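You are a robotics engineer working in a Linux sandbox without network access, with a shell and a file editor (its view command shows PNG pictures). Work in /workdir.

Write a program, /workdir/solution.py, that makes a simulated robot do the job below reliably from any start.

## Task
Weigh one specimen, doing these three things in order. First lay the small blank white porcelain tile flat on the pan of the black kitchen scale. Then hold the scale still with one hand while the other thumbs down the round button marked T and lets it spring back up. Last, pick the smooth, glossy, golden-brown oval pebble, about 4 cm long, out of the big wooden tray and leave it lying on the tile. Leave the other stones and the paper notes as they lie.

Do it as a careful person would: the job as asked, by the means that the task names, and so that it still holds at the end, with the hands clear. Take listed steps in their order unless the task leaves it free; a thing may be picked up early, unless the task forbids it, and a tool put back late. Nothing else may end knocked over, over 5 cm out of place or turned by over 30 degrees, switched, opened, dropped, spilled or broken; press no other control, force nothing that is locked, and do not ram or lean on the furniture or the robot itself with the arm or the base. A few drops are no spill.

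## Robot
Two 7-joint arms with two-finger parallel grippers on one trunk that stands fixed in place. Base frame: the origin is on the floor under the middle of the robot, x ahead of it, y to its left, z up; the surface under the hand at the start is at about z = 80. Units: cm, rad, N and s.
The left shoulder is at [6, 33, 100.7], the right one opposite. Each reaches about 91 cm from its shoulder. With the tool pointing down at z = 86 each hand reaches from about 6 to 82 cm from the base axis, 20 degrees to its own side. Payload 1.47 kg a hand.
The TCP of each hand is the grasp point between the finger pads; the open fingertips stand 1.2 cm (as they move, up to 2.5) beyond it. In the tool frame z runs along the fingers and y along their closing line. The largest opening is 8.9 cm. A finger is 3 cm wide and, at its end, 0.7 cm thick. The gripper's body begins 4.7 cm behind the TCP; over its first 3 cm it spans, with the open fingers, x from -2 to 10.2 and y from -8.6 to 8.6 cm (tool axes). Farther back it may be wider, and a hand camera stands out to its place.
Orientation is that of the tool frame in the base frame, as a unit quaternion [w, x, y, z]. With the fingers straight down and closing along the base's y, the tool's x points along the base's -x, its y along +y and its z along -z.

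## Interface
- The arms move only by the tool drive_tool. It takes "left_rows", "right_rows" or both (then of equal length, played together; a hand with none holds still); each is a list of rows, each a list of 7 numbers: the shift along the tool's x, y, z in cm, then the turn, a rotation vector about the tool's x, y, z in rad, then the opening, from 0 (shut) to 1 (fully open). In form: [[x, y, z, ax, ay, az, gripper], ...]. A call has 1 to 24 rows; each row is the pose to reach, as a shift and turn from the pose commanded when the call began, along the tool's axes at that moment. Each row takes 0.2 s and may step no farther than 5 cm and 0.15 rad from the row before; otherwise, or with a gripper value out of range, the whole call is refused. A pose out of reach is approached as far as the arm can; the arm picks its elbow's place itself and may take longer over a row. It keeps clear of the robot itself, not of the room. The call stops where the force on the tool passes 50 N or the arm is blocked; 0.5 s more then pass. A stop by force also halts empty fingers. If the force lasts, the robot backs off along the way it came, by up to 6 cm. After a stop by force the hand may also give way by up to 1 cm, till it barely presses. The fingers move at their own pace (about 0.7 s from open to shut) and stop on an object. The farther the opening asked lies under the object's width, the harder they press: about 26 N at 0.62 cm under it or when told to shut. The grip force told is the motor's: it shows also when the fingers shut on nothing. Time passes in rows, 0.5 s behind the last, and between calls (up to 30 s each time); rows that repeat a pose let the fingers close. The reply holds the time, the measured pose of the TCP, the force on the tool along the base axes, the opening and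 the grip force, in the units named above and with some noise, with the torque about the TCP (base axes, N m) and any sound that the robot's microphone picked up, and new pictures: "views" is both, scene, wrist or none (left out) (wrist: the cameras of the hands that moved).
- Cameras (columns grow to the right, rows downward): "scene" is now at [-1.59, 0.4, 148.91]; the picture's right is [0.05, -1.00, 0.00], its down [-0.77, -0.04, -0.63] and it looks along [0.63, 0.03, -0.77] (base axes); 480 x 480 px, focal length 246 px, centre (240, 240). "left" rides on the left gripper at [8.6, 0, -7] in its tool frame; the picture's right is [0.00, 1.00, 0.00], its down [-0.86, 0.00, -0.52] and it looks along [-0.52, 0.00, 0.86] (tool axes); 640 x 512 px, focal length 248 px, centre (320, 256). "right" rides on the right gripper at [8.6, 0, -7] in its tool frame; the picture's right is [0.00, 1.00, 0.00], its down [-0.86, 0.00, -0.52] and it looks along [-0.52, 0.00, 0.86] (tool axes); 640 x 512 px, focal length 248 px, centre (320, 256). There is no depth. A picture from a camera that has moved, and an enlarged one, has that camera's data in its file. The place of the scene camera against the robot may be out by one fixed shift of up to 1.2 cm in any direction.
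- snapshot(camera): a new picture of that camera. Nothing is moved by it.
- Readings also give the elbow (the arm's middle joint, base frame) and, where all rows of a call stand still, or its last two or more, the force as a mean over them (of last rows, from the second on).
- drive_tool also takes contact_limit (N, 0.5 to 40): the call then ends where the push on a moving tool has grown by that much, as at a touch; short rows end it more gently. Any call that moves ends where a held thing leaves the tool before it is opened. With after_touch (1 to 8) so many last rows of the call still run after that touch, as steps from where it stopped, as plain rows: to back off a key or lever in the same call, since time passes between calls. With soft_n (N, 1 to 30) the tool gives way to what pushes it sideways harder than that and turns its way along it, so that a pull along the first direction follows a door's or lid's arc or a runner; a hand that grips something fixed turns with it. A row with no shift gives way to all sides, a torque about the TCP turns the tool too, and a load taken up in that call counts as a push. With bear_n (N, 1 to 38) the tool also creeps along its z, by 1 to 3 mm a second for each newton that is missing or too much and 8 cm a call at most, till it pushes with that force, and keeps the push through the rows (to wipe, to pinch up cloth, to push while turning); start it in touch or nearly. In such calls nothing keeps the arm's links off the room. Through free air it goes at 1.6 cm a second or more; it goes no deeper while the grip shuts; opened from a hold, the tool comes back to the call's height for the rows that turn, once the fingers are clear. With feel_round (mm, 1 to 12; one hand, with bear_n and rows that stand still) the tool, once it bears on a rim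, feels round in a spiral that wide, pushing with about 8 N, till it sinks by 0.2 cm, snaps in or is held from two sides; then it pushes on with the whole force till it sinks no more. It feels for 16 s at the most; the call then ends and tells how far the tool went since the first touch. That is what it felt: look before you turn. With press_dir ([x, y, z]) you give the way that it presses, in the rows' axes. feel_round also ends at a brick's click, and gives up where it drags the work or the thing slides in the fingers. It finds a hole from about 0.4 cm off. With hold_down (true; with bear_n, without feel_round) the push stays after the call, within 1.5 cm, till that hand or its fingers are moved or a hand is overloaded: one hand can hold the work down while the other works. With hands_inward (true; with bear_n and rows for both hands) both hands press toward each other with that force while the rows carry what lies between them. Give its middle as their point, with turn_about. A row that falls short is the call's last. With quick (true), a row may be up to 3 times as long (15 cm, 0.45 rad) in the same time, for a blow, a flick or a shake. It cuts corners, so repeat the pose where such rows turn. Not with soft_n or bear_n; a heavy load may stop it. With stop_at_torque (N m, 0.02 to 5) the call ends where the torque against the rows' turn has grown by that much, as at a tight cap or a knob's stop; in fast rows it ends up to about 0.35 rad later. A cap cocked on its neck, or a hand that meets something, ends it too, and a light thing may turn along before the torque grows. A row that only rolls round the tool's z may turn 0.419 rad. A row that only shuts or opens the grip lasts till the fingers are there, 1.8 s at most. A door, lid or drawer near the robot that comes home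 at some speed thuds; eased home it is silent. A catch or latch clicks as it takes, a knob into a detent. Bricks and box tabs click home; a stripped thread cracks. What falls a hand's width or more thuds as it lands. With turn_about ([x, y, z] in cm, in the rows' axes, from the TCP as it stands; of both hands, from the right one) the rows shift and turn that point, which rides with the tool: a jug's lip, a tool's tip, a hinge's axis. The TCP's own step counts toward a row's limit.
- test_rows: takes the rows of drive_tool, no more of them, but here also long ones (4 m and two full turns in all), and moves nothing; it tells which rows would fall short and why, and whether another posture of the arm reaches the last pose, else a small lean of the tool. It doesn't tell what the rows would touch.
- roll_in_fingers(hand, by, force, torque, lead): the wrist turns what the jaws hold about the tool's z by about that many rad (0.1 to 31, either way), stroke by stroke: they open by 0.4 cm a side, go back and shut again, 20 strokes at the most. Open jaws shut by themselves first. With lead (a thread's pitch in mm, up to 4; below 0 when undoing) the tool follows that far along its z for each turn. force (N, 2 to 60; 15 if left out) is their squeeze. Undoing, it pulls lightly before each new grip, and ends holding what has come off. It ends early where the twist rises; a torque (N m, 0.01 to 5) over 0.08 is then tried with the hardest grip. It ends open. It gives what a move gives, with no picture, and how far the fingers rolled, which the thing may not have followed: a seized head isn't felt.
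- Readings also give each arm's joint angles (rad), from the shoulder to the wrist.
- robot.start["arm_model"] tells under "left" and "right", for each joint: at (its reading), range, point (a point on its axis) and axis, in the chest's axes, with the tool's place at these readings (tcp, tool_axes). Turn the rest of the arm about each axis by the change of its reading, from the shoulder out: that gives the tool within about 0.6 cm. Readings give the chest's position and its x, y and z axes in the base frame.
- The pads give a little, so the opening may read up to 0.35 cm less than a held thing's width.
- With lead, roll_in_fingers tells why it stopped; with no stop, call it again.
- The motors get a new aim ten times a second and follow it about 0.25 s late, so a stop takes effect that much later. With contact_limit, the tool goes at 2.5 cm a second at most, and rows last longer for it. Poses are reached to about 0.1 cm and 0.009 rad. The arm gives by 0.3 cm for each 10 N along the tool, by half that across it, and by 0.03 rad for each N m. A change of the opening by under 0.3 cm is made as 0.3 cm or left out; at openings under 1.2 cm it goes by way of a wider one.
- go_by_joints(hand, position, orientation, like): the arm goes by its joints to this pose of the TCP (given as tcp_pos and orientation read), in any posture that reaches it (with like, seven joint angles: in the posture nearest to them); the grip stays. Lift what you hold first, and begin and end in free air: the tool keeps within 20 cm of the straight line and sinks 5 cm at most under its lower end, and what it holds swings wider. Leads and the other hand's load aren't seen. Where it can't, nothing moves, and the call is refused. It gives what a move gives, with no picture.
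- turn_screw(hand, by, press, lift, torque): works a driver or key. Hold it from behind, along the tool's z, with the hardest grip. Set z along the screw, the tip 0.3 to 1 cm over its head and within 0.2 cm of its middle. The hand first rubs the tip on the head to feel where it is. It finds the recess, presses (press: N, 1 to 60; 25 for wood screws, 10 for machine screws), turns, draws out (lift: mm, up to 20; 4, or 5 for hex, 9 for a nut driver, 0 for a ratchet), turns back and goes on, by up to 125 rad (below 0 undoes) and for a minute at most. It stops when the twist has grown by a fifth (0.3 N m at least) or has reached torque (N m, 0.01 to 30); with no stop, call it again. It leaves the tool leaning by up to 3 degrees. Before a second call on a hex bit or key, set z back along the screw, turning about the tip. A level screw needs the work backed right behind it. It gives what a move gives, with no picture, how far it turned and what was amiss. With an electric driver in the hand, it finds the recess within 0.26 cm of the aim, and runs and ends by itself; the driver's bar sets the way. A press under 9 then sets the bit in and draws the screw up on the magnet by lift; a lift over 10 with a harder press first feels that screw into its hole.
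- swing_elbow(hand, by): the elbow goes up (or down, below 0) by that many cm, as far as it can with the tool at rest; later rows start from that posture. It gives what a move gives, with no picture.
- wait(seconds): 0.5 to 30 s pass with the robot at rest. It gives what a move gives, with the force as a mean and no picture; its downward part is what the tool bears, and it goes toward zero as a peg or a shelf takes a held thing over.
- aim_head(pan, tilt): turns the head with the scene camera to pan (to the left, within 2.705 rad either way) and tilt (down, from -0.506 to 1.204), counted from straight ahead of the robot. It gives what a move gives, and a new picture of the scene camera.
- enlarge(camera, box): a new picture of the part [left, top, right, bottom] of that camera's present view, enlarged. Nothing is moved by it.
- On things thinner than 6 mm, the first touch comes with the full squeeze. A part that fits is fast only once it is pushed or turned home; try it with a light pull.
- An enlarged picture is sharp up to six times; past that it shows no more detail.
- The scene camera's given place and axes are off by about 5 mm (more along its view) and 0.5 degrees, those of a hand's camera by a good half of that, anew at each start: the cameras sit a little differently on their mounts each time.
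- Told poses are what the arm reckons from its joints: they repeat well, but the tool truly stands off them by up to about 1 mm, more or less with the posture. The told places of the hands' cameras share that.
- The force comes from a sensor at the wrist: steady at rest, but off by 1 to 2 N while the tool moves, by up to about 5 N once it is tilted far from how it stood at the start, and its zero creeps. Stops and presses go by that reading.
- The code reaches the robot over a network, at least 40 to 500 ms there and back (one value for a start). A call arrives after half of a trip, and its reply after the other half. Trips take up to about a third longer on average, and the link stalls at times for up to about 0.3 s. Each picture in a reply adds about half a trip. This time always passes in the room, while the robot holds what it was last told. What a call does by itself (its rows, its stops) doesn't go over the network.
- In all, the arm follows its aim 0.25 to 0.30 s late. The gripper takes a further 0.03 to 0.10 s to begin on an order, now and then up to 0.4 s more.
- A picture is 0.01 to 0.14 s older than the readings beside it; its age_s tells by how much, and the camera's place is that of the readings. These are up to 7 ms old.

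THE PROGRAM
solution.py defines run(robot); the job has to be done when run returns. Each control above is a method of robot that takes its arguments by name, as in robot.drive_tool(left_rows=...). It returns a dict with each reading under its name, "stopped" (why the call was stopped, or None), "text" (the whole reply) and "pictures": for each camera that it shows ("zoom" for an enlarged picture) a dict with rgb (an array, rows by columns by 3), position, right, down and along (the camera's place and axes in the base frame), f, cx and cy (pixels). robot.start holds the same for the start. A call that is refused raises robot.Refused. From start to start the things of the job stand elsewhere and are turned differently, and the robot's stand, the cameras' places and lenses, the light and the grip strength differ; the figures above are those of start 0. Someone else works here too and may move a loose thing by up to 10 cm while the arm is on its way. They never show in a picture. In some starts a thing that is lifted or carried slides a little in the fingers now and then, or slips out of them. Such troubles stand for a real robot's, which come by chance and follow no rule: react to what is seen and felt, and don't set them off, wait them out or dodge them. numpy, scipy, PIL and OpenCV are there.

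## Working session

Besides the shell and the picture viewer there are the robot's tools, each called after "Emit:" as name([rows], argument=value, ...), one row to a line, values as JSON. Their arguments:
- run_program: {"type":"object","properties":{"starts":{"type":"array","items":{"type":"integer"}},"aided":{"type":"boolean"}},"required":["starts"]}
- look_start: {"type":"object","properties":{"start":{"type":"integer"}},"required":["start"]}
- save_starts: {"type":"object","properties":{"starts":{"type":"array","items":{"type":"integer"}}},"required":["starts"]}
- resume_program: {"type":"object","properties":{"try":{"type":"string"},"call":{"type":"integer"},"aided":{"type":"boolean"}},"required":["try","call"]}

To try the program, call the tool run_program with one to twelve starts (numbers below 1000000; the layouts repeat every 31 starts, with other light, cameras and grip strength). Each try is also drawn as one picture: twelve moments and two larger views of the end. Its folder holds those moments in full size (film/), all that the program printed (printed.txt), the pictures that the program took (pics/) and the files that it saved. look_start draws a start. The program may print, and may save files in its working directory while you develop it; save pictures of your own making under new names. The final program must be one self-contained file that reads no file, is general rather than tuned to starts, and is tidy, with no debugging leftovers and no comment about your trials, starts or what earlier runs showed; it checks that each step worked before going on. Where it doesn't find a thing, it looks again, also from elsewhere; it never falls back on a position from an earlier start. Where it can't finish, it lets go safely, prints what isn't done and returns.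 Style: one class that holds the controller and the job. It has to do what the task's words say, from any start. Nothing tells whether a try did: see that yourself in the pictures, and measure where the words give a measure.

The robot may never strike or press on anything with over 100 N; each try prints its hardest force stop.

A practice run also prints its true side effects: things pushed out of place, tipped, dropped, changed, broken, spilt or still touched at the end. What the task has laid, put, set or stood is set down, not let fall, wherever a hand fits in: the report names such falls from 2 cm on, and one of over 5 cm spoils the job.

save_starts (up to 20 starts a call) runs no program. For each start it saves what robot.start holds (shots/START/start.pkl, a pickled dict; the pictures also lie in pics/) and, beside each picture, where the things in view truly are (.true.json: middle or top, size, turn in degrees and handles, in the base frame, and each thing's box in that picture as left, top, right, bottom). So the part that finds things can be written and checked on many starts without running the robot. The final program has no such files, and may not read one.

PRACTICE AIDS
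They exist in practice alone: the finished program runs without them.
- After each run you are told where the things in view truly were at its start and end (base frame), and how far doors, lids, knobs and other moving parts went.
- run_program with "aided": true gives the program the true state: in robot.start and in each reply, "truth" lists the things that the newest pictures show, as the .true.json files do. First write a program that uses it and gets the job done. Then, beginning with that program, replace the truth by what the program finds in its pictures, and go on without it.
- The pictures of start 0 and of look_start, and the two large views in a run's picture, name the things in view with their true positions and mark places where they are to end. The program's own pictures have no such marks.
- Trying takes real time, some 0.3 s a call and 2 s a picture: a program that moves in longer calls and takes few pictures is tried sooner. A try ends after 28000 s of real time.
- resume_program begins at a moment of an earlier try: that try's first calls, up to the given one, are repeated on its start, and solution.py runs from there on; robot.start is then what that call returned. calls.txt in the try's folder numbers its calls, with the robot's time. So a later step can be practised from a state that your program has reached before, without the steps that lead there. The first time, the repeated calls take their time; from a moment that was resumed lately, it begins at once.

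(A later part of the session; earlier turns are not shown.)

```bash
cd /workdir; ls -R runs/002_start0 | head -80; cat runs/002_start0/calls.txt | cut -c1-200; grep -E "^(time|left_tcp|right_tcp|left hand|right hand|left_joint|right_joint|left joints|right joints)" runs/002_start0/printed.txt
```

```text
runs/002_start0:
calls.txt
film
film.png
pics
printed.txt
solution.py

runs/002_start0/film:
00_0s.png
01_0s.png
02_5s.png
03_5s.png
04_8s.png
05_8s.png
06_13s.png
07_13s.png
08_17s.png
09_17s.png
10_18s.png
11_18s.png

runs/002_start0/pics:
000_left.json
000_left.png
000_right.json
000_right.png
000_scene.json
000_scene.png
001_right.json
001_right.png
002_right.json
002_right.png
003_right.json
003_right.png
004_zoom.json
004_zoom.png
006_right.json
006_right.png
006_scene.json
006_scene.png
007_left.json
007_left.png
008_left.json
008_left.png
010_left.json
010_left.png
011_left.json
011_left.png
011_scene.json
011_scene.png
012_zoom.json
012_zoom.png
013_left.json
013_left.png
1 2.2 s drive_tool
2 3.5 s drive_tool
3 4.9 s drive_tool
4 5.1 s enlarge
5 8.0 s drive_tool
6 11.0 s drive_tool
7 13.4 s drive_tool
8 15.1 s drive_tool
9 16.8 s drive_tool
10 17.2 s enlarge
11 18.1 s drive_tool
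time: 2.2
left_tcp_pos: [40.65, 22.16, 108.23]
left_joint angles: [0.639, -0.408, -0.267, 2.093, -0.105, 1.443, -2.735]
right_tcp_pos: [47.22, -14.79, 99.97]
right_joint angles: [1.089, -0.105, -0.646, 2.039, -0.068, 1.189, -2.67]
right joints allow a turn about the tool's z of: [5.76, -0.349]
time: 3.5
left_tcp_pos: [40.64, 22.16, 108.23]
left_joint angles: [0.639, -0.408, -0.267, 2.093, -0.105, 1.443, -2.735]
right_tcp_pos: [47.18, -14.71, 92.04]
right_joint angles: [1.066, -0.012, -0.648, 2.192, -0.009, 0.96, -2.717]
right joints allow a turn about the tool's z of: [5.76, -0.349]
time: 4.9
left_tcp_pos: [40.64, 22.17, 108.22]
left_joint angles: [0.639, -0.408, -0.267, 2.093, -0.105, 1.443, -2.735]
right_tcp_pos: [54.44, -15.63, 86.93]
right_joint angles: [0.967, 0.332, -0.67, 1.995, 0.258, 0.906, -2.979]
right joints allow a turn about the tool's z of: [6.283, -0.175]
time: 8.0
left_tcp_pos: [40.65, 22.17, 108.22]
left_joint angles: [0.639, -0.407, -0.267, 2.093, -0.105, 1.443, -2.735]
right_tcp_pos: [34.95, -30.08, 104.99]
right_joint angles: [0.838, -0.784, -0.504, 2.361, -0.353, 1.494, -2.653]
right joints allow a turn about the tool's z of: [6.283, -1.571]
time: 11.0
left_tcp_pos: [53.1, 35.42, 89.98]
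left_joint angles: [1.885, -0.264, -1.88, 2.133, -0.309, 0.951, -2.964]
right_tcp_pos: [34.99, -30.01, 104.99]
right_joint angles: [0.84, -0.778, -0.506, 2.358, -0.349, 1.496, -2.655]
left joints allow a turn about the tool's z of: [0.524, -6.109]
time: 13.4
left_tcp_pos: [62.04, 19.99, 104.96]
left_joint angles: [2.602, -0.586, -2.005, 1.328, -0.527, 1.545, -2.604]
right_tcp_pos: [34.98, -30.04, 104.98]
right_joint angles: [0.84, -0.778, -0.506, 2.358, -0.349, 1.496, -2.655]
left joints allow a turn about the tool's z of: [0.524, -5.76]
time: 15.1
left_tcp_pos: [68.02, 10.09, 99.96]
left_joint angles: [2.822, -0.665, -2.114, 1.412, -0.784, 1.164, -2.356]
right_tcp_pos: [34.99, -30.02, 104.98]
right_joint angles: [0.84, -0.778, -0.506, 2.358, -0.349, 1.496, -2.655]
left joints allow a turn about the tool's z of: [0.698, -5.411]
time: 16.8
left_tcp_pos: [72.78, 8.9, 95.19]
left_joint angles: [3.061, -1.246, -1.599, 0.775, -1.398, 1.688, -2.435]
left hand out of reach, approached as far as the arm can: row 3 (row 3: joint 1 at its end (1 is at the shoulder); short by 1.8 cm and 0.052 rad)
right_tcp_pos: [35.0, -30.01, 104.99]
right_joint angles: [0.84, -0.778, -0.506, 2.358, -0.349, 1.496, -2.655]
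left joints allow a turn about the tool's z of: [0.524, -5.411]
time: 18.1
left_tcp_pos: [72.49, 8.96, 96.4]
left_joint angles: [3.068, -1.227, -1.595, 0.761, -1.391, 1.705, -2.44]
left hand out of reach, approached as far as the arm can: row 1 (row 1: joint 1 at its end (1 is at the shoulder); short by 1.4 cm and 0.0 rad)
right_tcp_pos: [34.98, -30.03, 104.99]
right_joint angles: [0.84, -0.778, -0.506, 2.358, -0.349, 1.496, -2.655]
left joints allow a turn about the tool's z of: [0.524, -5.411]
```

View /workdir/runs/002_start0/film.png

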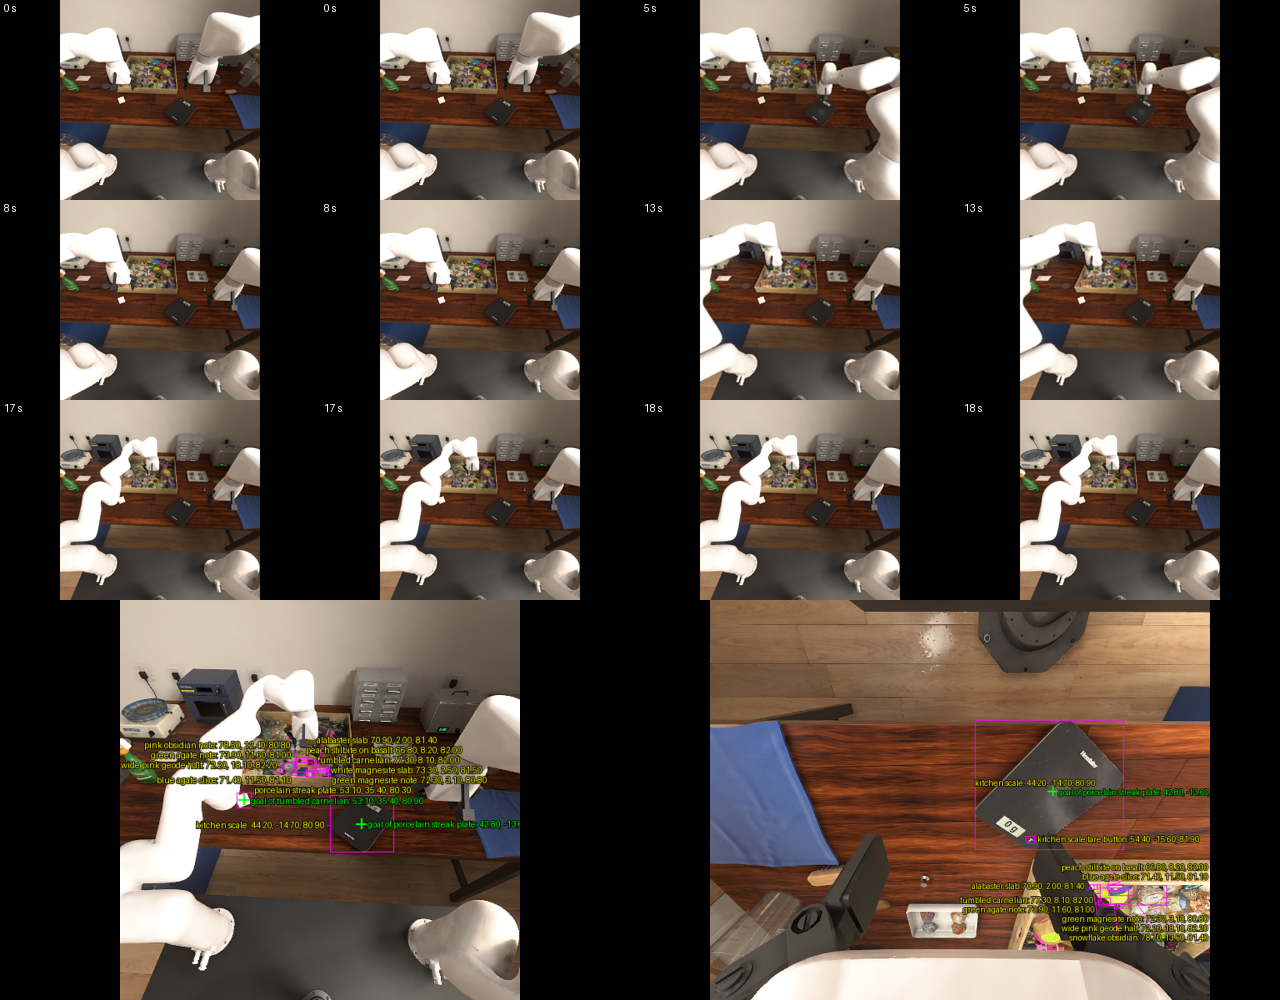

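View /workdir/runs/002_start0/pics/002_right.png

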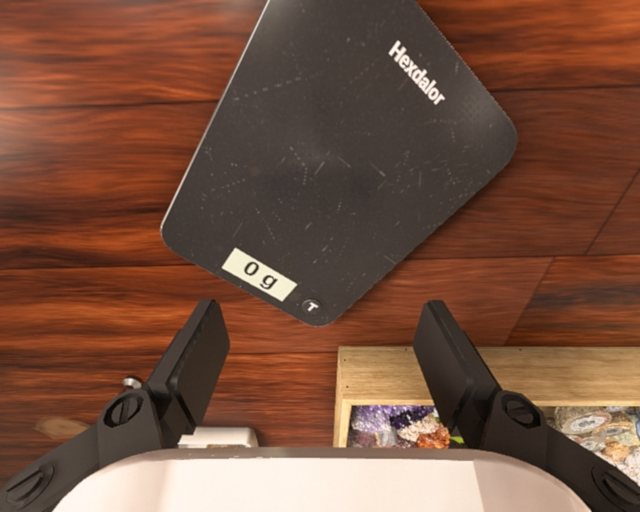

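View /workdir/runs/002_start0/pics/003_right.png

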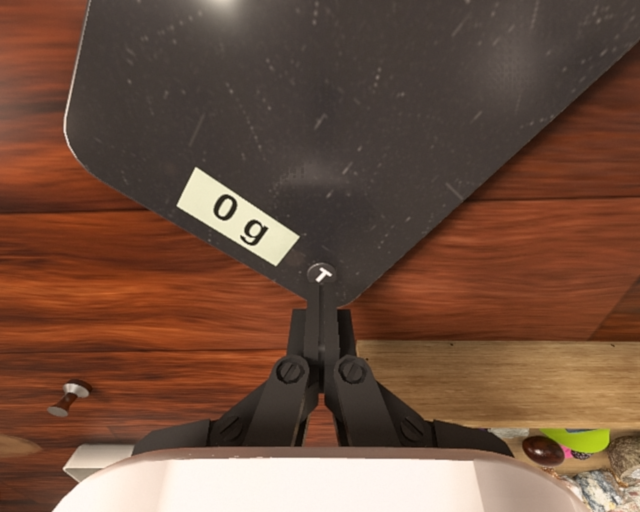

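View /workdir/runs/002_start0/pics/004_zoom.png

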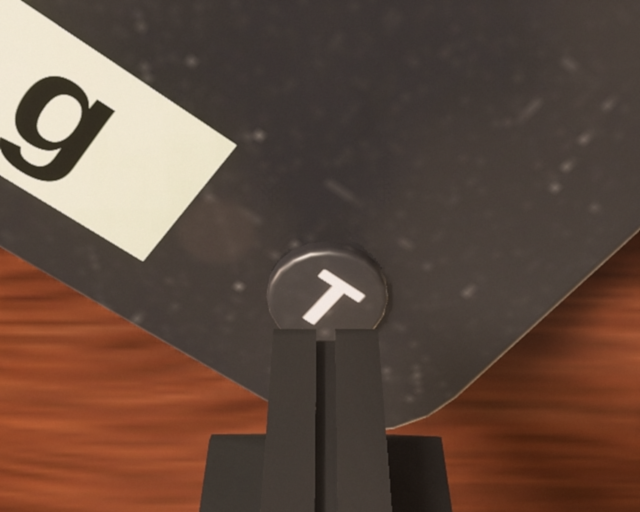

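View /workdir/runs/002_start0/pics/011_left.png

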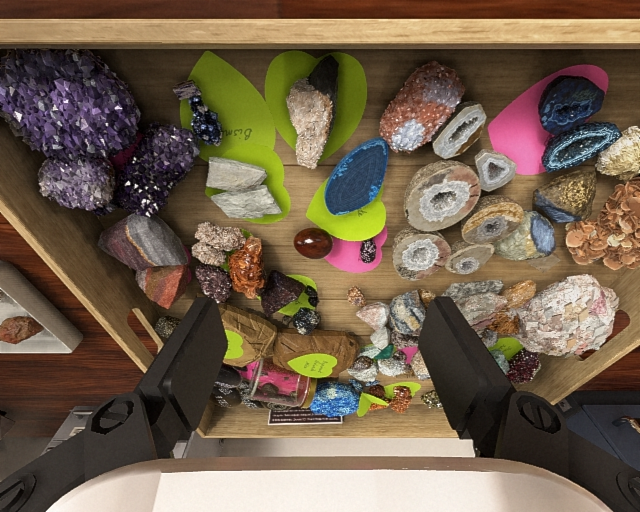

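View /workdir/runs/002_start0/pics/012_zoom.png

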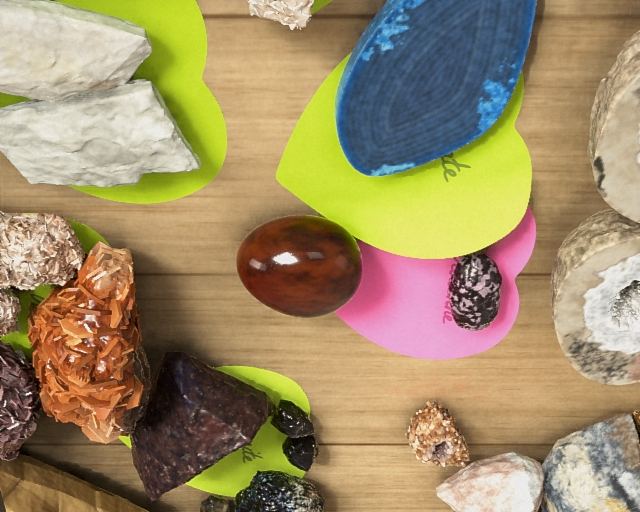

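View /workdir/runs/002_start0/pics/010_left.png

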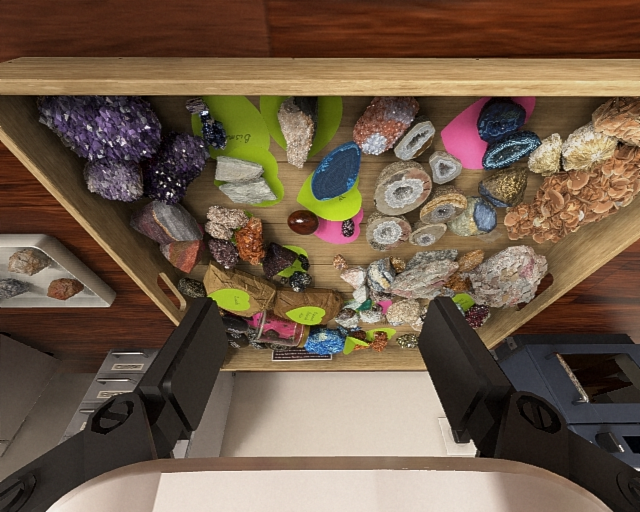

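```bash
cd /workdir; cat > dev/base.py <<'E'
import numpy as np, pickle
from scipy.spatial.transform import Rotation as Rot

def Rq(q): return Rot.from_quat([q[1],q[2],q[3],q[0]]).as_matrix()
def down(yaw, lean=0.0, toward=0.0):
    ax=np.array([np.sin(toward),-np.cos(toward),0])
    return (Rot.from_rotvec(ax*lean)*Rot.from_euler('z',yaw)*Rot.from_euler('y',np.pi)).as_matrix()
class C:
    def __init__(s,robot):
        s.r=robot; s.last=robot.start; s.g={'left':1.,'right':1.}
    def pose(s,h): return np.array(s.last[h+'_tcp_pos']),Rq(s.last[h+'_orientation'])
    def show(s,h,o,tag=''):
        extra=[l for l in o['text'].split('\n') if not l.startswith(('left_','right_','chest','head','time','left joints','right joints'))]
        print(tag,h,'t',o['time'],o[h+'_tcp_pos'],'F',o[h+'_force'],'T',o[h+'_wrist_torque'],'w',o[h+'_gripper_width'],o[h+'_gripper_force'],'q',o[h+'_joint angles'],o['stopped'],extra)
    def go(s,h,p=None,R=None,g=None,step=3,hold=0,tag='',**kw):
        p0,R0=s.pose(h); p=p0 if p is None else np.array(p,float); R=R0 if R is None else R
        g=s.g[h] if g is None else g; s.g[h]=g
        d=R0.T@(p-p0); rv=Rot.from_matrix(R0.T@R).as_rotvec()
        n=int(max(1,np.ceil(np.linalg.norm(d)/step),np.ceil(np.linalg.norm(rv)/0.14)))
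        rows=[list(d*(i+1)/n)+list(rv*(i+1)/n)+[g] for i in range(n)]
        rows+= [rows[-1]]*hold
        o=s.r.drive_tool(**{h+'_rows':rows},**kw); s.last=o
        s.show(h,o,tag)
        return o
    def rel(s,h,dz,n=1,hold=2,tag='',**kw):
        rows=[[0,0,dz*(i+1)/n,0,0,0,s.g[h]] for i in range(n)]; rows+=[rows[-1]]*hold
        o=s.r.drive_tool(**{h+'_rows':rows},**kw); s.last=o; s.show(h,o,tag); return o
E
cat dev/base.py > solution.py; cat >> solution.py <<'E'
def run(robot):
    c=C(robot)
    sc=np.array([44.2,-14.7,0]); yaw=np.radians(52); bt=np.array([54.4,-15.6,82]); tile=np.array([53.1,35.4,80.6])
    S=lambda x,y,z: sc+np.array([x*np.cos(yaw)-y*np.sin(yaw),x*np.sin(yaw)+y*np.cos(yaw),z])
    for g in (1,0.8,0.7,0.56,0.4,0.3,0.0):
        c.go('left',[42,20,84],down(0.3),g=g,hold=3)
        c.go('left',[42,20,80.5],step=0.2,contact_limit=3,tag='TOUCH %g'%g)
        c.rel('left',0,tag='after')
        c.go('left',[42,20,84],views='wrist')
    c.go('left',[42,30,100],down(0.3),g=1)
    for (x,y) in ((0,0),(-6,9.8),(-6,-8.5)):
        c.go('right',S(x,y,88),down(0),g=0)
        c.go('right',S(x,y,85),down(0),g=0)
        c.go('right',S(x,y,83),step=0.2,contact_limit=5,tag='TOUCH scale')
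        c.rel('right',0,hold=3,bear_n=8,hold_down=True,views='wrist',tag='bear')
        o=robot.wait(seconds=1); c.last=o; c.show('right',o,'wait')
        robot.enlarge(camera='scene',box=[250,225,330,305])
        c.go('right',S(x,y,88))
    c.go('right',[54.4,-15.6,85.5],down(0),hold=2)
    for i in range(18):
        o=c.rel('right',0.1 if i>3 else 0.2,hold=3,tag='BTN')
        print([t for t in o.get('truth',[]) if 'button' in t['name']])
        if o['right_force'][2]>35: break
    c.go('right',[54.4,-15.6,90],views='wrist')
E
```

```text
(no output)
```

Emit:
run_program(starts=[0], aided=true)

```text
start 0: the program ran to its end; ended at 107 s after 70 calls; force stops 0; side effects: none; picture: runs/003_start0/film.png
truly, at the start (base frame, cm): porcelain streak plate middle [53.1, 35.4, 80.3], turned -149.0 degrees; kitchen scale pan top [42.8, -13.6, 81.8], turned 52.0 degrees; kitchen scale middle [44.2, -14.7, 80.9], turned 52.0 degrees; kitchen scale tare button middle [54.4, -15.6, 81.9], slid to -0.0 (shut 0.0, open 0.2); tumbled carnelian middle [77.3, 8.1, 82.0], turned -90.0 degrees; dark blue dyed geode half middle [66.1, 24.9, 81.7], turned -90.0 degrees; red agate geode middle [66.5, 15.5, 81.9], turned -90.0 degrees; narrow geode half middle [67.6, 18.2, 81.7], turned -90.0 degrees; round desert rose middle [65.5, 36.0, 82.7], turned -90.0 degrees; pink geodes note middle [67.5, 25.3, 80.8], its own corners [[64.6, 27.6, 80.8], [65.4, 22.7, 80.8], [69.7, 22.7, 80.8], [70.5, 27.6, 80.8]], 100% lying open; teal dyed geode half middle [68.7, 27.2, 81.7], turned -90.0 degrees; peach stilbite on basalt middle [66.8, 8.2, 82.0], turned -90.0 degrees; small grey geode half middle [70.4, 21.9, 81.6], turned -90.0 degrees; gypsum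 fan middle [68.3, 34.5, 82.3], turned -90.0 degrees; small gypsum fan middle [69.2, 31.5, 82.0], turned -90.0 degrees; wide pink geode half middle [72.2, 18.1, 82.2], turned -90.0 degrees
truly, at the end (base frame, cm): porcelain streak plate middle [53.1, 35.4, 80.3], turned -149.0 degrees; kitchen scale pan top [42.8, -13.6, 81.8], turned 53.0 degrees; kitchen scale middle [44.2, -14.7, 80.9], turned 53.0 degrees; kitchen scale tare button middle [54.4, -15.6, 81.9], slid to -0.0 (shut 0.0, open 0.2); tumbled carnelian middle [77.3, 8.1, 82.0], turned -90.0 degrees; big amethyst cluster middle [66.2, -7.3, 82.9], turned -90.0 degrees; pale amethyst middle [70.9, -9.1, 82.9], turned -90.0 degrees; long dark amethyst middle [70.5, -4.1, 82.4], turned -90.0 degrees; grey and purple jasper middle [76.9, -7.8, 82.2], turned -90.0 degrees; alabaster slab middle [70.9, 2.0, 81.4], turned -90.0 degrees; green magnesite note middle [72.3, 3.1, 80.8], its own corners [[69.3, 5.3, 80.9], [70.0, 0.6, 80.8], [74.0, -0.2, 80.8], [74.9, 5.7, 80.8]], 100% lying open; white magnesite slab middle [73.3, 2.5, 81.5], turned -90.0 degrees; peach stilbite on basalt middle [66.8, 8.2, 82.0], turned -90.0 degrees; long pink dolomite middle [76.8, -0.6, 81.6], turned -90.0 degrees; steel pin magnet middle [69.0, -39.0, 81.3], turned -90.0 degrees; red banded jasper middle [82.3, -7.7, 82.3], turned -90.0 degrees
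truly, parts that move: kitchen scale tare button slides from 0 (shut) to 2 (open) mm: -0 at the start, -0 to 2 on the way, -0 at the end
.0, -1.1, 8.9] T [-0.03, 0.1, 0.0] w 0.0 20.2 q [0.894, 0.361, -0.585, 2.025, 0.269, 0.829, -2.985] None []
[{'name': 'kitchen scale tare button', 'centre': [54.4, -15.6, 81.7], 'handles': [[54.4, -15.6, 81.8]], 'moves': 'slides', 'axis': [0.0, 0.0, -1.0], 'now': 0.2, 'shut_open': [0.0, 0.2]}]
BTN right t 98.4 [54.41, -15.64, 84.27] F [-4.2, -1.9, 11.1] T [0.01, 0.09, 0.01] w 0.0 20.2 q [0.892, 0.361, -0.585, 2.025, 0.269, 0.829, -2.985] None []
[{'name': 'kitchen scale tare button', 'centre': [54.4, -15.6, 81.7], 'handles': [[54.4, -15.6, 81.8]], 'moves': 'slides', 'axis': [0.0, 0.0, -1.0], 'now': 0.2, 'shut_open': [0.0, 0.2]}]
BTN right t 99.8 [54.41, -15.64, 84.27] F [-5.2, -2.1, 12.9] T [-0.01, 0.1, 0.0] w 0.0 20.0 q [0.892, 0.361, -0.583, 2.025, 0.269, 0.829, -2.985] None []
[{'name': 'kitchen scale tare button', 'centre': [54.4, -15.6, 81.7], 'handles': [[54.4, -15.6, 81.8]], 'moves': 'slides', 'axis': [0.0, 0.0, -1.0], 'now': 0.2, 'shut_open': [0.0, 0.2]}]
BTN right t 101.3 [54.41, -15.64, 84.26] F [-6.1, -2.5, 15.0] T [-0.02, 0.14, 0.0] w 0.0 19.9 q [0.892, 0.361, -0.583, 2.025, 0.269, 0.829, -2.985] None []
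[{'name': 'kitchen scale tare button', 'centre': [54.4, -15.6, 81.7], 'handles': [[54.4, -15.6, 81.8]], 'moves': 'slides', 'axis': [0.0, 0.0, -1.0], 'now': 0.2, 'shut_open': [0.0, 0.2]}]
BTN right t 102.7 [54.41, -15.64, 84.26] F [-7.2, -2.9, 17.5] T [0.0, 0.19, -0.02] w 0.0 19.8 q [0.92, 0.37, -0.614, 2.023, 0.288, 0.834, -2.997] None []
[{'name': 'kitchen scale tare button', 'centre': [54.4, -15.6, 81.7], 'handles': [[54.4, -15.6, 81.8]], 'moves': 'slides', 'axis': [0.0, 0.0, -1.0], 'now': 0.2, 'shut_open': [0.0, 0.2]}]
BTN right t 104.2 [54.42, -15.64, 84.25] F [-8.1, -3.0, 19.3] T [-0.04, 0.23, -0.01] w 0.0 19.9 q [0.92, 0.37, -0.614, 2.023, 0.288, 0.834, -2.998] None []
[{'name': 'kitchen scale tare button', 'centre': [54.4, -15.6, 81.7], 'handles': [[54.4, -15.6, 81.8]], 'moves': 'slides', 'axis': [0.0, 0.0, -1.0], 'now': 0.2, 'shut_open': [0.0, 0.2]}]
BTN right t 105.7 [54.42, -15.64, 84.25] F [-9.3, -3.4, 21.0] T [-0.05, 0.21, 0.0] w 0.0 20.5 q [0.92, 0.37, -0.614, 2.023, 0.288, 0.834, -2.998] None []
[{'name': 'kitchen scale tare button', 'centre': [54.4, -15.6, 81.7], 'handles': [[54.4, -15.6, 81.8]], 'moves': 'slides', 'axis': [0.0, 0.0, -1.0], 'now': 0.2, 'shut_open': [0.0, 0.2]}]
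 right t 106.7 [54.37, -15.65, 88.89] F [-0.2, -0.4, -0.3] T [0.06, -0.01, -0.01] w 0.0 21.1 q [0.932, 0.281, -0.63, 1.984, 0.204, 0.939, -2.939] None []
```

```bash
cd /workdir; grep -v "^ " runs/003_start0/printed.txt | sed -e 's/ q \[[^]]*\]//' -e "s/\[{'name'.*'now'/   now/" | cut -c1-260 | head -75; ls runs/003_start0/pics | grep png | tr '\n' ' '
```

```text
TOUCH 1 left t 6.9 [42.0, 19.95, 81.23] F [0.0, 0.3, 0.4] T [-0.03, 0.0, 0.01] w 8.88 0.1 stopped in row 16 (left hand): the force on the tool changed by as much as was asked; the commanded pose now lies on the row's line, as far along as the tool got ["stoppe
after left t 8.2 [42.0, 19.94, 81.23] F [-0.3, 0.3, 0.4] T [-0.05, -0.02, 0.0] w 8.88 0.1 None []
TOUCH 0.8 left t 13.7 [42.01, 20.0, 81.86] F [-0.1, 0.1, 1.0] T [0.0, 0.01, 0.01] w 7.08 0.1 stopped in row 13 (left hand): the force on the tool changed by as much as was asked; the commanded pose now lies on the row's line, as far along as the tool got ["sto
after left t 15.0 [42.01, 19.99, 81.86] F [0.0, 0.1, 1.0] T [0.0, 0.01, 0.01] w 7.08 0.0 None []
TOUCH 0.7 left t 20.4 [41.98, 19.97, 82.08] F [-0.4, 0.6, 0.9] T [-0.07, -0.02, 0.0] w 6.2 0.0 stopped in row 12 (left hand): the force on the tool changed by as much as was asked; the commanded pose now lies on the row's line, as far along as the tool got ["s
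after left t 21.6 [41.99, 19.96, 82.08] F [-0.1, 0.2, 0.5] T [-0.03, 0.01, 0.0] w 6.2 0.1 None []
TOUCH 0.56 left t 26.8 [42.0, 19.98, 82.28] F [0.0, 0.1, 0.6] T [-0.04, 0.0, 0.01] w 5.0 0.2 stopped in row 11 (left hand): the force on the tool changed by as much as was asked; the commanded pose now lies on the row's line, as far along as the tool got ["sto
after left t 28.0 [42.0, 19.99, 82.28] F [0.0, 0.0, 0.6] T [-0.02, 0.01, 0.01] w 5.0 0.0 None []
TOUCH 0.4 left t 33.0 [42.04, 19.94, 82.46] F [0.2, 0.2, 0.5] T [-0.04, 0.02, 0.01] w 3.6 0.0 stopped in row 10 (left hand): the force on the tool changed by as much as was asked; the commanded pose now lies on the row's line, as far along as the tool got ["st
after left t 34.2 [42.04, 19.94, 82.46] F [0.0, 0.2, 0.3] T [-0.04, 0.02, 0.01] w 3.6 0.0 None []
TOUCH 0.3 left t 39.2 [42.01, 19.97, 82.54] F [-0.1, 0.2, 0.5] T [-0.03, -0.02, 0.01] w 2.68 0.1 stopped in row 10 (left hand): the force on the tool changed by as much as was asked; the commanded pose now lies on the row's line, as far along as the tool got [
after left t 40.4 [42.01, 19.97, 82.53] F [-0.3, 0.2, 0.3] T [-0.04, -0.04, 0.02] w 2.68 0.1 None []
TOUCH 0 left t 45.4 [42.06, 19.99, 82.43] F [0.1, -0.2, 0.4] T [0.01, -0.01, 0.0] w 0.0 20.7 stopped in row 10 (left hand): the force on the tool changed by as much as was asked; the commanded pose now lies on the row's line, as far along as the tool got ["sto
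after left t 46.6 [42.05, 20.0, 82.43] F [0.2, -0.1, 0.3] T [0.0, 0.03, 0.0] w 0.0 21.2 None []
TOUCH scale right t 55.4 [44.2, -14.67, 84.27] F [-0.1, -0.4, 0.3] T [0.07, -0.01, 0.0] w 0.0 20.6 stopped in row 7 (right hand): the force on the tool changed by as much as was asked; the commanded pose now lies on the row's line, as far along as the tool got
bear right t 56.9 [44.22, -14.66, 84.26] F [-2.8, -1.9, 8.0] T [-0.01, 0.09, 0.0] w 0.0 19.4 None []
wait right t 58.5 [44.22, -14.66, 84.26] F [-2.9, -2.2, 7.6] T [0.03, 0.08, 0.0] w 0.0 20.0 None []
TOUCH scale right t 64.2 [32.81, -13.38, 84.25] F [0.2, -0.3, 0.3] T [0.04, 0.04, 0.0] w 0.0 20.4 stopped in row 7 (right hand): the force on the tool changed by as much as was asked; the commanded pose now lies on the row's line, as far along as the tool got 
bear right t 65.6 [32.84, -13.36, 84.24] F [-2.3, -2.6, 8.4] T [-0.02, 0.13, 0.02] w 0.0 19.7 None []
wait right t 67.3 [32.84, -13.36, 84.24] F [-2.3, -2.7, 8.2] T [0.0, 0.11, 0.01] w 0.0 20.2 None []
TOUCH scale right t 73.4 [47.13, -24.65, 84.25] F [0.3, -0.1, 0.4] T [0.03, 0.06, 0.0] w 0.0 20.2 stopped in row 7 (right hand): the force on the tool changed by as much as was asked; the commanded pose now lies on the row's line, as far along as the tool got 
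bear right t 74.9 [47.14, -24.65, 84.24] F [-3.1, -1.0, 7.8] T [-0.03, 0.14, 0.0] w 0.0 20.1 None []
wait right t 76.6 [47.14, -24.65, 84.24] F [-3.1, -1.2, 7.8] T [0.0, 0.13, 0.01] w 0.0 20.0 None []
BTN right t 81.1 [54.37, -15.64, 85.22] F [0.2, -0.3, 0.6] T [0.04, 0.04, 0.0] w 0.0 21.2 None []
   now: -0.0, 'shut_open': [0.0, 0.2]}]
BTN right t 82.5 [54.38, -15.64, 85.02] F [0.1, -0.4, 0.5] T [0.06, 0.02, 0.0] w 0.0 21.3 None []
   now: -0.0, 'shut_open': [0.0, 0.2]}]
BTN right t 84.0 [54.38, -15.64, 84.83] F [0.0, -0.4, 0.5] T [0.06, 0.01, 0.0] w 0.0 21.3 None []
   now: -0.0, 'shut_open': [0.0, 0.2]}]
BTN right t 85.4 [54.38, -15.65, 84.62] F [-0.1, 0.0, 0.2] T [0.0, -0.01, 0.0] w 0.0 21.3 None []
   now: -0.0, 'shut_open': [0.0, 0.2]}]
BTN right t 86.9 [54.38, -15.65, 84.5] F [0.3, -0.1, 0.4] T [0.02, 0.05, 0.0] w 0.0 21.1 None []
   now: -0.0, 'shut_open': [0.0, 0.2]}]
BTN right t 88.3 [54.41, -15.64, 84.47] F [0.6, 0.2, 1.8] T [0.01, 0.01, 0.0] w 0.0 20.4 None []
   now: 0.02, 'shut_open': [0.0, 0.2]}]
BTN right t 89.8 [54.41, -15.63, 84.41] F [-0.1, -0.1, 2.5] T [0.01, 0.01, -0.01] w 0.0 20.1 None ['heard: click']
   now: 0.08, 'shut_open': [0.0, 0.2]}]
BTN right t 91.2 [54.41, -15.65, 84.34] F [-0.5, -0.5, 3.7] T [0.05, 0.01, -0.01] w 0.0 20.0 None []
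   now: 0.16, 'shut_open': [0.0, 0.2]}]
BTN right t 92.7 [54.41, -15.65, 84.3] F [-0.7, -0.5, 4.2] T [0.03, 0.05, -0.01] w 0.0 20.1 None []
   now: 0.2, 'shut_open': [0.0, 0.2]}]
BTN right t 94.1 [54.41, -15.65, 84.29] F [-2.1, -0.8, 7.0] T [-0.01, 0.05, 0.01] w 0.0 20.0 None []
   now: 0.2, 'shut_open': [0.0, 0.2]}]
BTN right t 95.5 [54.41, -15.65, 84.29] F [-2.1, -0.9, 7.1] T [0.01, 0.06, -0.01] w 0.0 19.7 None []
   now: 0.2, 'shut_open': [0.0, 0.2]}]
BTN right t 97.0 [54.41, -15.64, 84.27] F [-3.0, -1.1, 8.9] T [-0.03, 0.1, 0.0] w 0.0 20.2 None []
   now: 0.2, 'shut_open': [0.0, 0.2]}]
BTN right t 98.4 [54.41, -15.64, 84.27] F [-4.2, -1.9, 11.1] T [0.01, 0.09, 0.01] w 0.0 20.2 None []
   now: 0.2, 'shut_open': [0.0, 0.2]}]
BTN right t 99.8 [54.41, -15.64, 84.27] F [-5.2, -2.1, 12.9] T [-0.01, 0.1, 0.0] w 0.0 20.0 None []
   now: 0.2, 'shut_open': [0.0, 0.2]}]
BTN right t 101.3 [54.41, -15.64, 84.26] F [-6.1, -2.5, 15.0] T [-0.02, 0.14, 0.0] w 0.0 19.9 None []
   now: 0.2, 'shut_open': [0.0, 0.2]}]
BTN right t 102.7 [54.41, -15.64, 84.26] F [-7.2, -2.9, 17.5] T [0.0, 0.19, -0.02] w 0.0 19.8 None []
   now: 0.2, 'shut_open': [0.0, 0.2]}]
BTN right t 104.2 [54.42, -15.64, 84.25] F [-8.1, -3.0, 19.3] T [-0.04, 0.23, -0.01] w 0.0 19.9 None []
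   now: 0.2, 'shut_open': [0.0, 0.2]}]
BTN right t 105.7 [54.42, -15.64, 84.25] F [-9.3, -3.4, 21.0] T [-0.05, 0.21, 0.0] w 0.0 20.5 None []
   now: 0.2, 'shut_open': [0.0, 0.2]}]
000_left.png 000_right.png 000_scene.png 005_left.png 010_left.png 015_left.png 020_left.png 025_left.png 030_left.png 035_left.png 041_right.png 044_zoom.png 050_right.png 052_zoom.png 058_right.png 061_zoom.png 087_right.png 
```

```bash
cd /workdir; cat > dev/mont.py <<'E'
import sys
from PIL import Image
out=sys.argv[1]; cols=int(sys.argv[2]); w=int(sys.argv[3]); fs=sys.argv[4:]
ims=[Image.open(f).convert('RGB') for f in fs]
ims=[i.resize((w,int(i.height*w/i.width)),Image.LANCZOS) for i in ims]
h=max(i.height for i in ims); rows=(len(ims)+cols-1)//cols
M=Image.new('RGB',(w*cols,h*rows))
for k,i in enumerate(ims): M.paste(i,((k%cols)*w,(k//cols)*h))
M.save(out)
E
P=runs/003_start0/pics; python3 dev/mont.py dev/m.png 3 480 $P/041_right.png $P/050_right.png $P/058_right.png $P/044_zoom.png $P/052_zoom.png $P/061_zoom.png; cat $P/044_zoom.json; grep "TOUCH 1" runs/003_start0/printed.txt; python3 dev/mont.py dev/m2.png 3 480 $P/005_left.png $P/015_left.png $P/020_left.png $P/025_left.png $P/030_left.png $P/035_left.png
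```

```text
{"position": [-1.62, 0.4, 148.91], "right": [0.0468, -0.9989, 0.0], "down": [-0.7733, -0.0363, -0.633], "along": [0.6323, 0.0296, -0.7741], "f": 1476.1, "cx": -60.0, "cy": 90.0, "age_s": 0.021}TOUCH 1 left t 6.9 [42.0, 19.95, 81.23] F [0.0, 0.3, 0.4] T [-0.03, 0.0, 0.01] w 8.88 0.1 q [0.611, -0.005, -0.264, 2.555, -0.005, 0.588, -2.492] stopped in row 16 (left hand): the force on the tool changed by as much as was asked; the commanded pose now lies on the row's line, as far along as the tool got ["stopped in row 16 (left hand): the force on the tool changed by as much as was asked; the commanded pose now lies on the row's line, as far along as the tool got"]
```

View /workdir/dev/m.png

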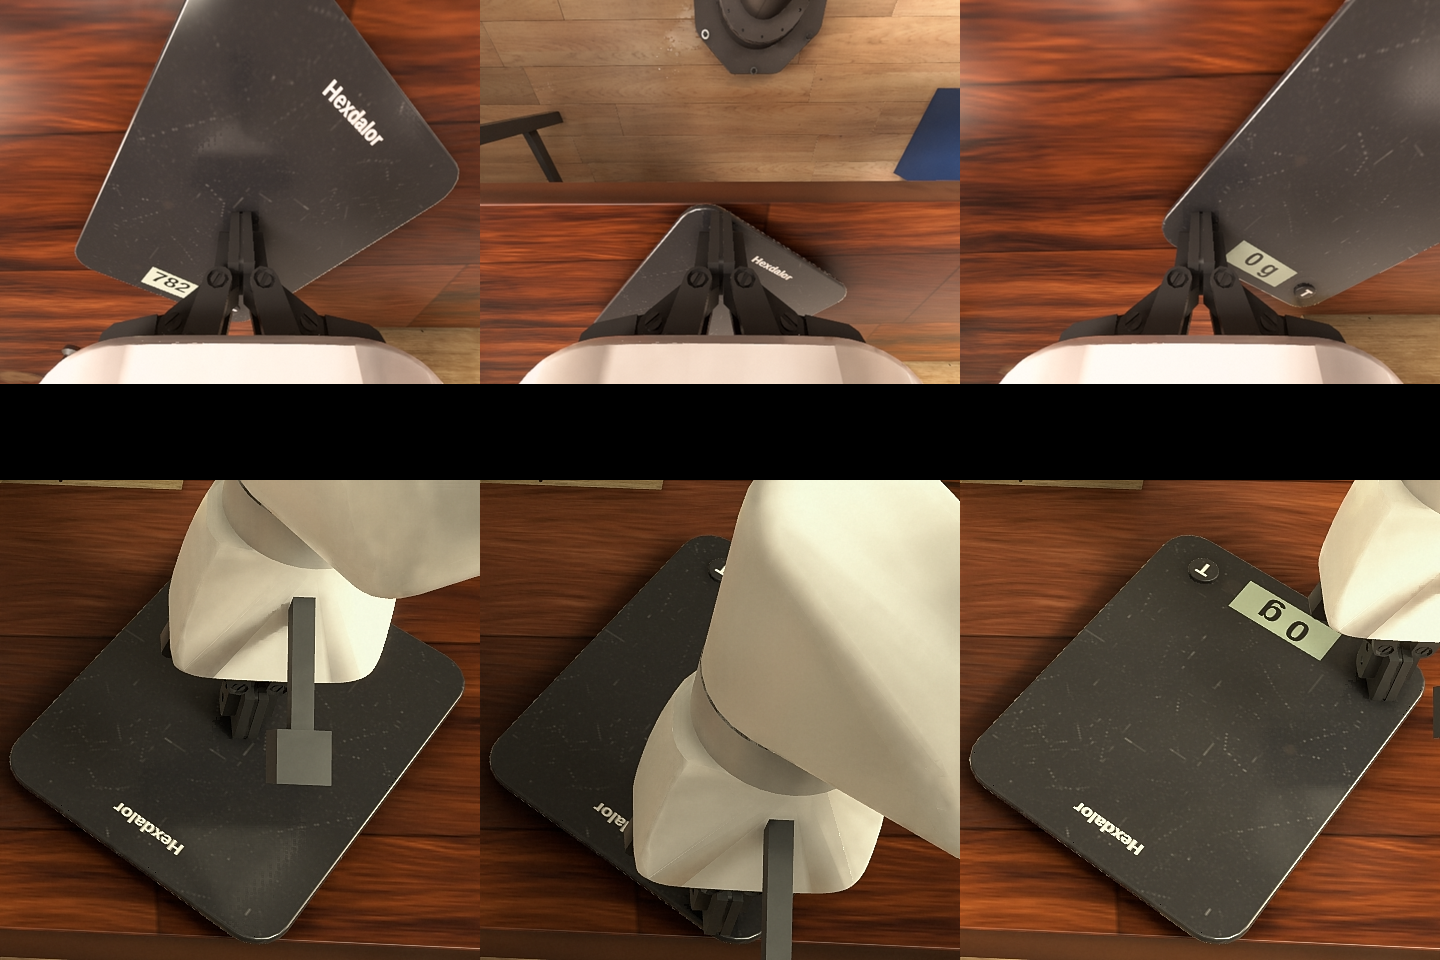

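```bash
cd /workdir; cat dev/base.py > solution.py; cat >> solution.py <<'E'
def run(robot):
    c=C(robot)
    sc=np.array([44.2,-14.7,0]); yaw=np.radians(52); bt=np.array([54.4,-15.6,82]); tile=np.array([53.1,35.4,80.6])
    S=lambda x,y,z: sc+np.array([x*np.cos(yaw)-y*np.sin(yaw),x*np.sin(yaw)+y*np.cos(yaw),z])
    c.go('right',[45,-35,100],down(0))
    c.go('right',[50,-32,95],down(-0.6,0.5,1.0))
    for (x,y,a) in ((-5,10.2,0),(-5,9.3,0),(0,10.2,0),(5,10.2,0),(5,8.2,0),(7.9,4,1),(7,4,1),(7,-4,1),(6,-5.8,0),(6,-4.5,0)):
        R=down(yaw+(np.pi/2 if not a else 0))
        if abs(x)==5 and y==10.2 and x<0: c.go('left',[40,5,95],down(1.0),g=0); c.go('left',[38,-5,92],R,g=0)
        c.go('left',S(x,y,87),R,g=0)
        c.go('left',S(x,y,84.8),R,g=0)
        c.go('left',S(x,y,83),R,step=0.2,contact_limit=3,tag='TOUCH scale')
        c.rel('left',0,hold=3,bear_n=6,hold_down=True,tag='bear')
        robot.snapshot(camera='right')
        c.go('left',S(x,y,87))
    c.go('left',[45,10,95],down(0.9),g=1)
    ty=np.radians(31)
    c.go('left',[53.1,35.4,90],down(ty),g=0.75,views='wrist')
    c.go('left',[53.1,35.4,82.5],down(ty),hold=2,views='wrist')
    c.go('left',g=0.48,hold=5,views='wrist',tag='grip')
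    c.go('left',[53.1,35.4,85.5],views='wrist',tag='lift')
    c.go('left',S(0,1.8,85.5),down(yaw),views='wrist',tag='carry')
    c.go('left',S(0,1.8,83.5),down(yaw),step=0.15,contact_limit=2,tag='set')
    c.go('left',g=0.7,hold=3,views='wrist',tag='open')
    c.go('left',S(0,1.8,92),views='wrist')
    robot.snapshot(camera='right')
E
```

```text
(no output)
```

Emit:
run_program(starts=[0], aided=true)

```text
start 0: the program ran to its end; ended at 106 s after 74 calls; force stops 0; side effects: none; picture: runs/004_start0/film.png
truly, at the start (base frame, cm): porcelain streak plate middle [53.1, 35.4, 80.3], turned -149.0 degrees; kitchen scale pan top [42.8, -13.6, 81.8], turned 52.0 degrees; kitchen scale middle [44.2, -14.7, 80.9], turned 52.0 degrees; kitchen scale tare button middle [54.4, -15.6, 81.9], slid to -0.0 (shut 0.0, open 0.2); tumbled carnelian middle [77.3, 8.1, 82.0], turned -90.0 degrees; dark blue dyed geode half middle [66.1, 24.9, 81.7], turned -90.0 degrees; red agate geode middle [66.5, 15.5, 81.9], turned -90.0 degrees; narrow geode half middle [67.6, 18.2, 81.7], turned -90.0 degrees; round desert rose middle [65.5, 36.0, 82.7], turned -90.0 degrees; pink geodes note middle [67.5, 25.3, 80.8], its own corners [[64.6, 27.6, 80.8], [65.4, 22.7, 80.8], [69.7, 22.7, 80.8], [70.5, 27.6, 80.8]], 100% lying open; teal dyed geode half middle [68.7, 27.2, 81.7], turned -90.0 degrees; peach stilbite on basalt middle [66.8, 8.2, 82.0], turned -90.0 degrees; small grey geode half middle [70.4, 21.9, 81.6], turned -90.0 degrees; gypsum fan middle [68.3, 34.5, 82.3], turned -90.0 degrees; small gypsum fan middle [69.2, 31.5, 82.0], turned -90.0 degrees; wide pink geode half middle [72.2, 18.1, 82.2], turned -90.0 degrees
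truly, at the end (base frame, cm): porcelain streak plate middle [42.9, -13.6, 82.1], turned -128.0 degrees; kitchen scale pan top [45.7, -22.6, 81.8], turned 54.0 degrees; kitchen scale middle [47.2, -23.7, 80.9], turned 54.0 degrees; kitchen scale tare button middle [57.4, -24.2, 81.9], slid to -0.0 (shut 0.0, open 0.2); tumbled carnelian middle [77.3, 8.1, 82.0], turned -90.0 degrees; steel pin magnet middle [69.0, -39.0, 81.3], turned -90.0 degrees; big amethyst cluster middle [66.2, -7.3, 82.9], turned -90.0 degrees; pale amethyst middle [70.9, -9.1, 82.9], turned -90.0 degrees; long dark amethyst middle [70.5, -4.1, 82.4], turned -90.0 degrees; alabaster slab middle [70.9, 2.0, 81.4], turned -90.0 degrees; peach stilbite on basalt middle [66.8, 8.2, 82.0], turned -90.0 degrees; nail brush middle [66.0, -61.0, 81.7], turned -80.0 degrees; white magnesite slab middle [73.3, 2.5, 81.5], turned -90.0 degrees; grey and purple jasper middle [76.9, -7.8, 82.2], turned -90.0 degrees; field-found quartz middle [84.6, -30.4, 81.8], turned -90.0 degrees; long pink dolomite middle [76.8, -0.6, 81.6], turned -90.0 degrees
truly, parts that move: kitchen scale tare button slides from 0 (shut) to 2 (open) mm: -0 at the start, -0 to -0 on the way, -0 at the end
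 0.01, 0.01] w 0.0 20.1 q [0.731, 0.75, 0.084, 1.253, -0.065, 1.14, 0.157] None []
 left t 79.3 [51.42, -12.77, 86.94] F [0.1, 0.0, 0.1] T [0.0, 0.01, 0.0] w 0.0 20.2 q [0.73, 0.695, 0.086, 1.335, -0.063, 1.115, 0.162] None []
 left t 80.3 [51.5, -12.74, 84.92] F [0.1, 0.5, 0.4] T [-0.07, 0.01, 0.01] w 0.0 19.7 q [0.73, 0.717, 0.086, 1.358, -0.066, 1.07, 0.162] None []
TOUCH scale left t 82.9 [51.43, -12.71, 82.93] F [0.0, 0.4, 0.1] T [-0.06, 0.01, 0.02] w 0.0 20.0 q [0.724, 0.735, 0.087, 1.389, -0.065, 1.016, 0.161] None []
bear left t 84.4 [51.47, -12.76, 82.45] F [-1.4, 2.1, 6.2] T [0.05, 0.15, 0.02] w 0.0 19.7 q [0.724, 0.745, 0.087, 1.388, -0.065, 1.007, 0.161] None []
 left t 85.6 [51.41, -12.7, 86.66] F [0.1, 0.2, 0.1] T [-0.04, 0.01, 0.01] w 0.0 20.2 q [0.723, 0.689, 0.093, 1.356, -0.061, 1.093, 0.159] None []
 left t 88.6 [44.93, 10.05, 94.98] F [-0.2, 0.3, 0.4] T [-0.04, -0.03, 0.02] w 8.88 0.1 q [0.309, -0.04, 0.222, 2.138, 0.01, 1.042, -1.719] None []
 left t 91.3 [53.29, 35.4, 90.1] F [0.1, 0.2, 0.1] T [-0.03, 0.01, 0.01] w 6.68 0.0 q [0.024, 0.091, -0.077, 2.131, 0.009, 0.923, -2.66] None []
 left t 93.0 [53.06, 35.36, 82.51] F [0.1, 0.3, 0.3] T [-0.06, 0.01, 0.01] w 6.68 0.0 q [0.017, 0.215, -0.068, 2.222, 0.019, 0.703, -2.665] None []
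grip left t 95.1 [53.07, 35.35, 82.53] F [0.0, 0.6, 0.7] T [-0.1, -0.01, 0.01] w 5.0 25.8 q [0.017, 0.213, -0.068, 2.222, 0.019, 0.703, -2.665] None []
lift left t 96.0 [53.1, 35.48, 85.46] F [-0.3, 0.3, 0.1] T [-0.05, -0.05, 0.01] w 5.0 25.8 q [0.014, 0.157, -0.068, 2.197, 0.012, 0.785, -2.663] None []
carry left t 100.3 [42.94, -13.67, 85.44] F [0.0, 0.2, -0.1] T [-0.05, 0.0, 0.02] w 5.0 25.4 q [0.721, 0.545, 0.218, 1.642, -0.138, 0.972, -1.244] None []
set left t 102.8 [42.93, -13.67, 84.35] F [0.0, 0.9, 0.9] T [-0.17, 0.0, 0.01] w 5.0 25.3 q [0.723, 0.559, 0.218, 1.653, -0.143, 0.949, -1.241] stopped in row 9 (left hand): the force on the tool changed by as much as was asked; the commanded pose now lies on the row's line, as far along as the tool got ["stopped in row 9 (left hand): the force on the tool changed by as much as was asked; the commanded pose now lies on the row's line, as far along as the tool got"]
open left t 104.5 [42.93, -13.67, 84.35] F [0.3, 0.7, 0.5] T [-0.11, 0.05, 0.01] w 6.2 0.0 q [0.723, 0.559, 0.218, 1.653, -0.143, 0.949, -1.241] None []
 left t 105.8 [42.68, -13.5, 92.06] F [0.1, 0.4, 0.3] T [-0.07, 0.01, 0.0] w 6.2 0.0 q [0.709, 0.461, 0.241, 1.574, -0.12, 1.122, -1.255] None []
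```

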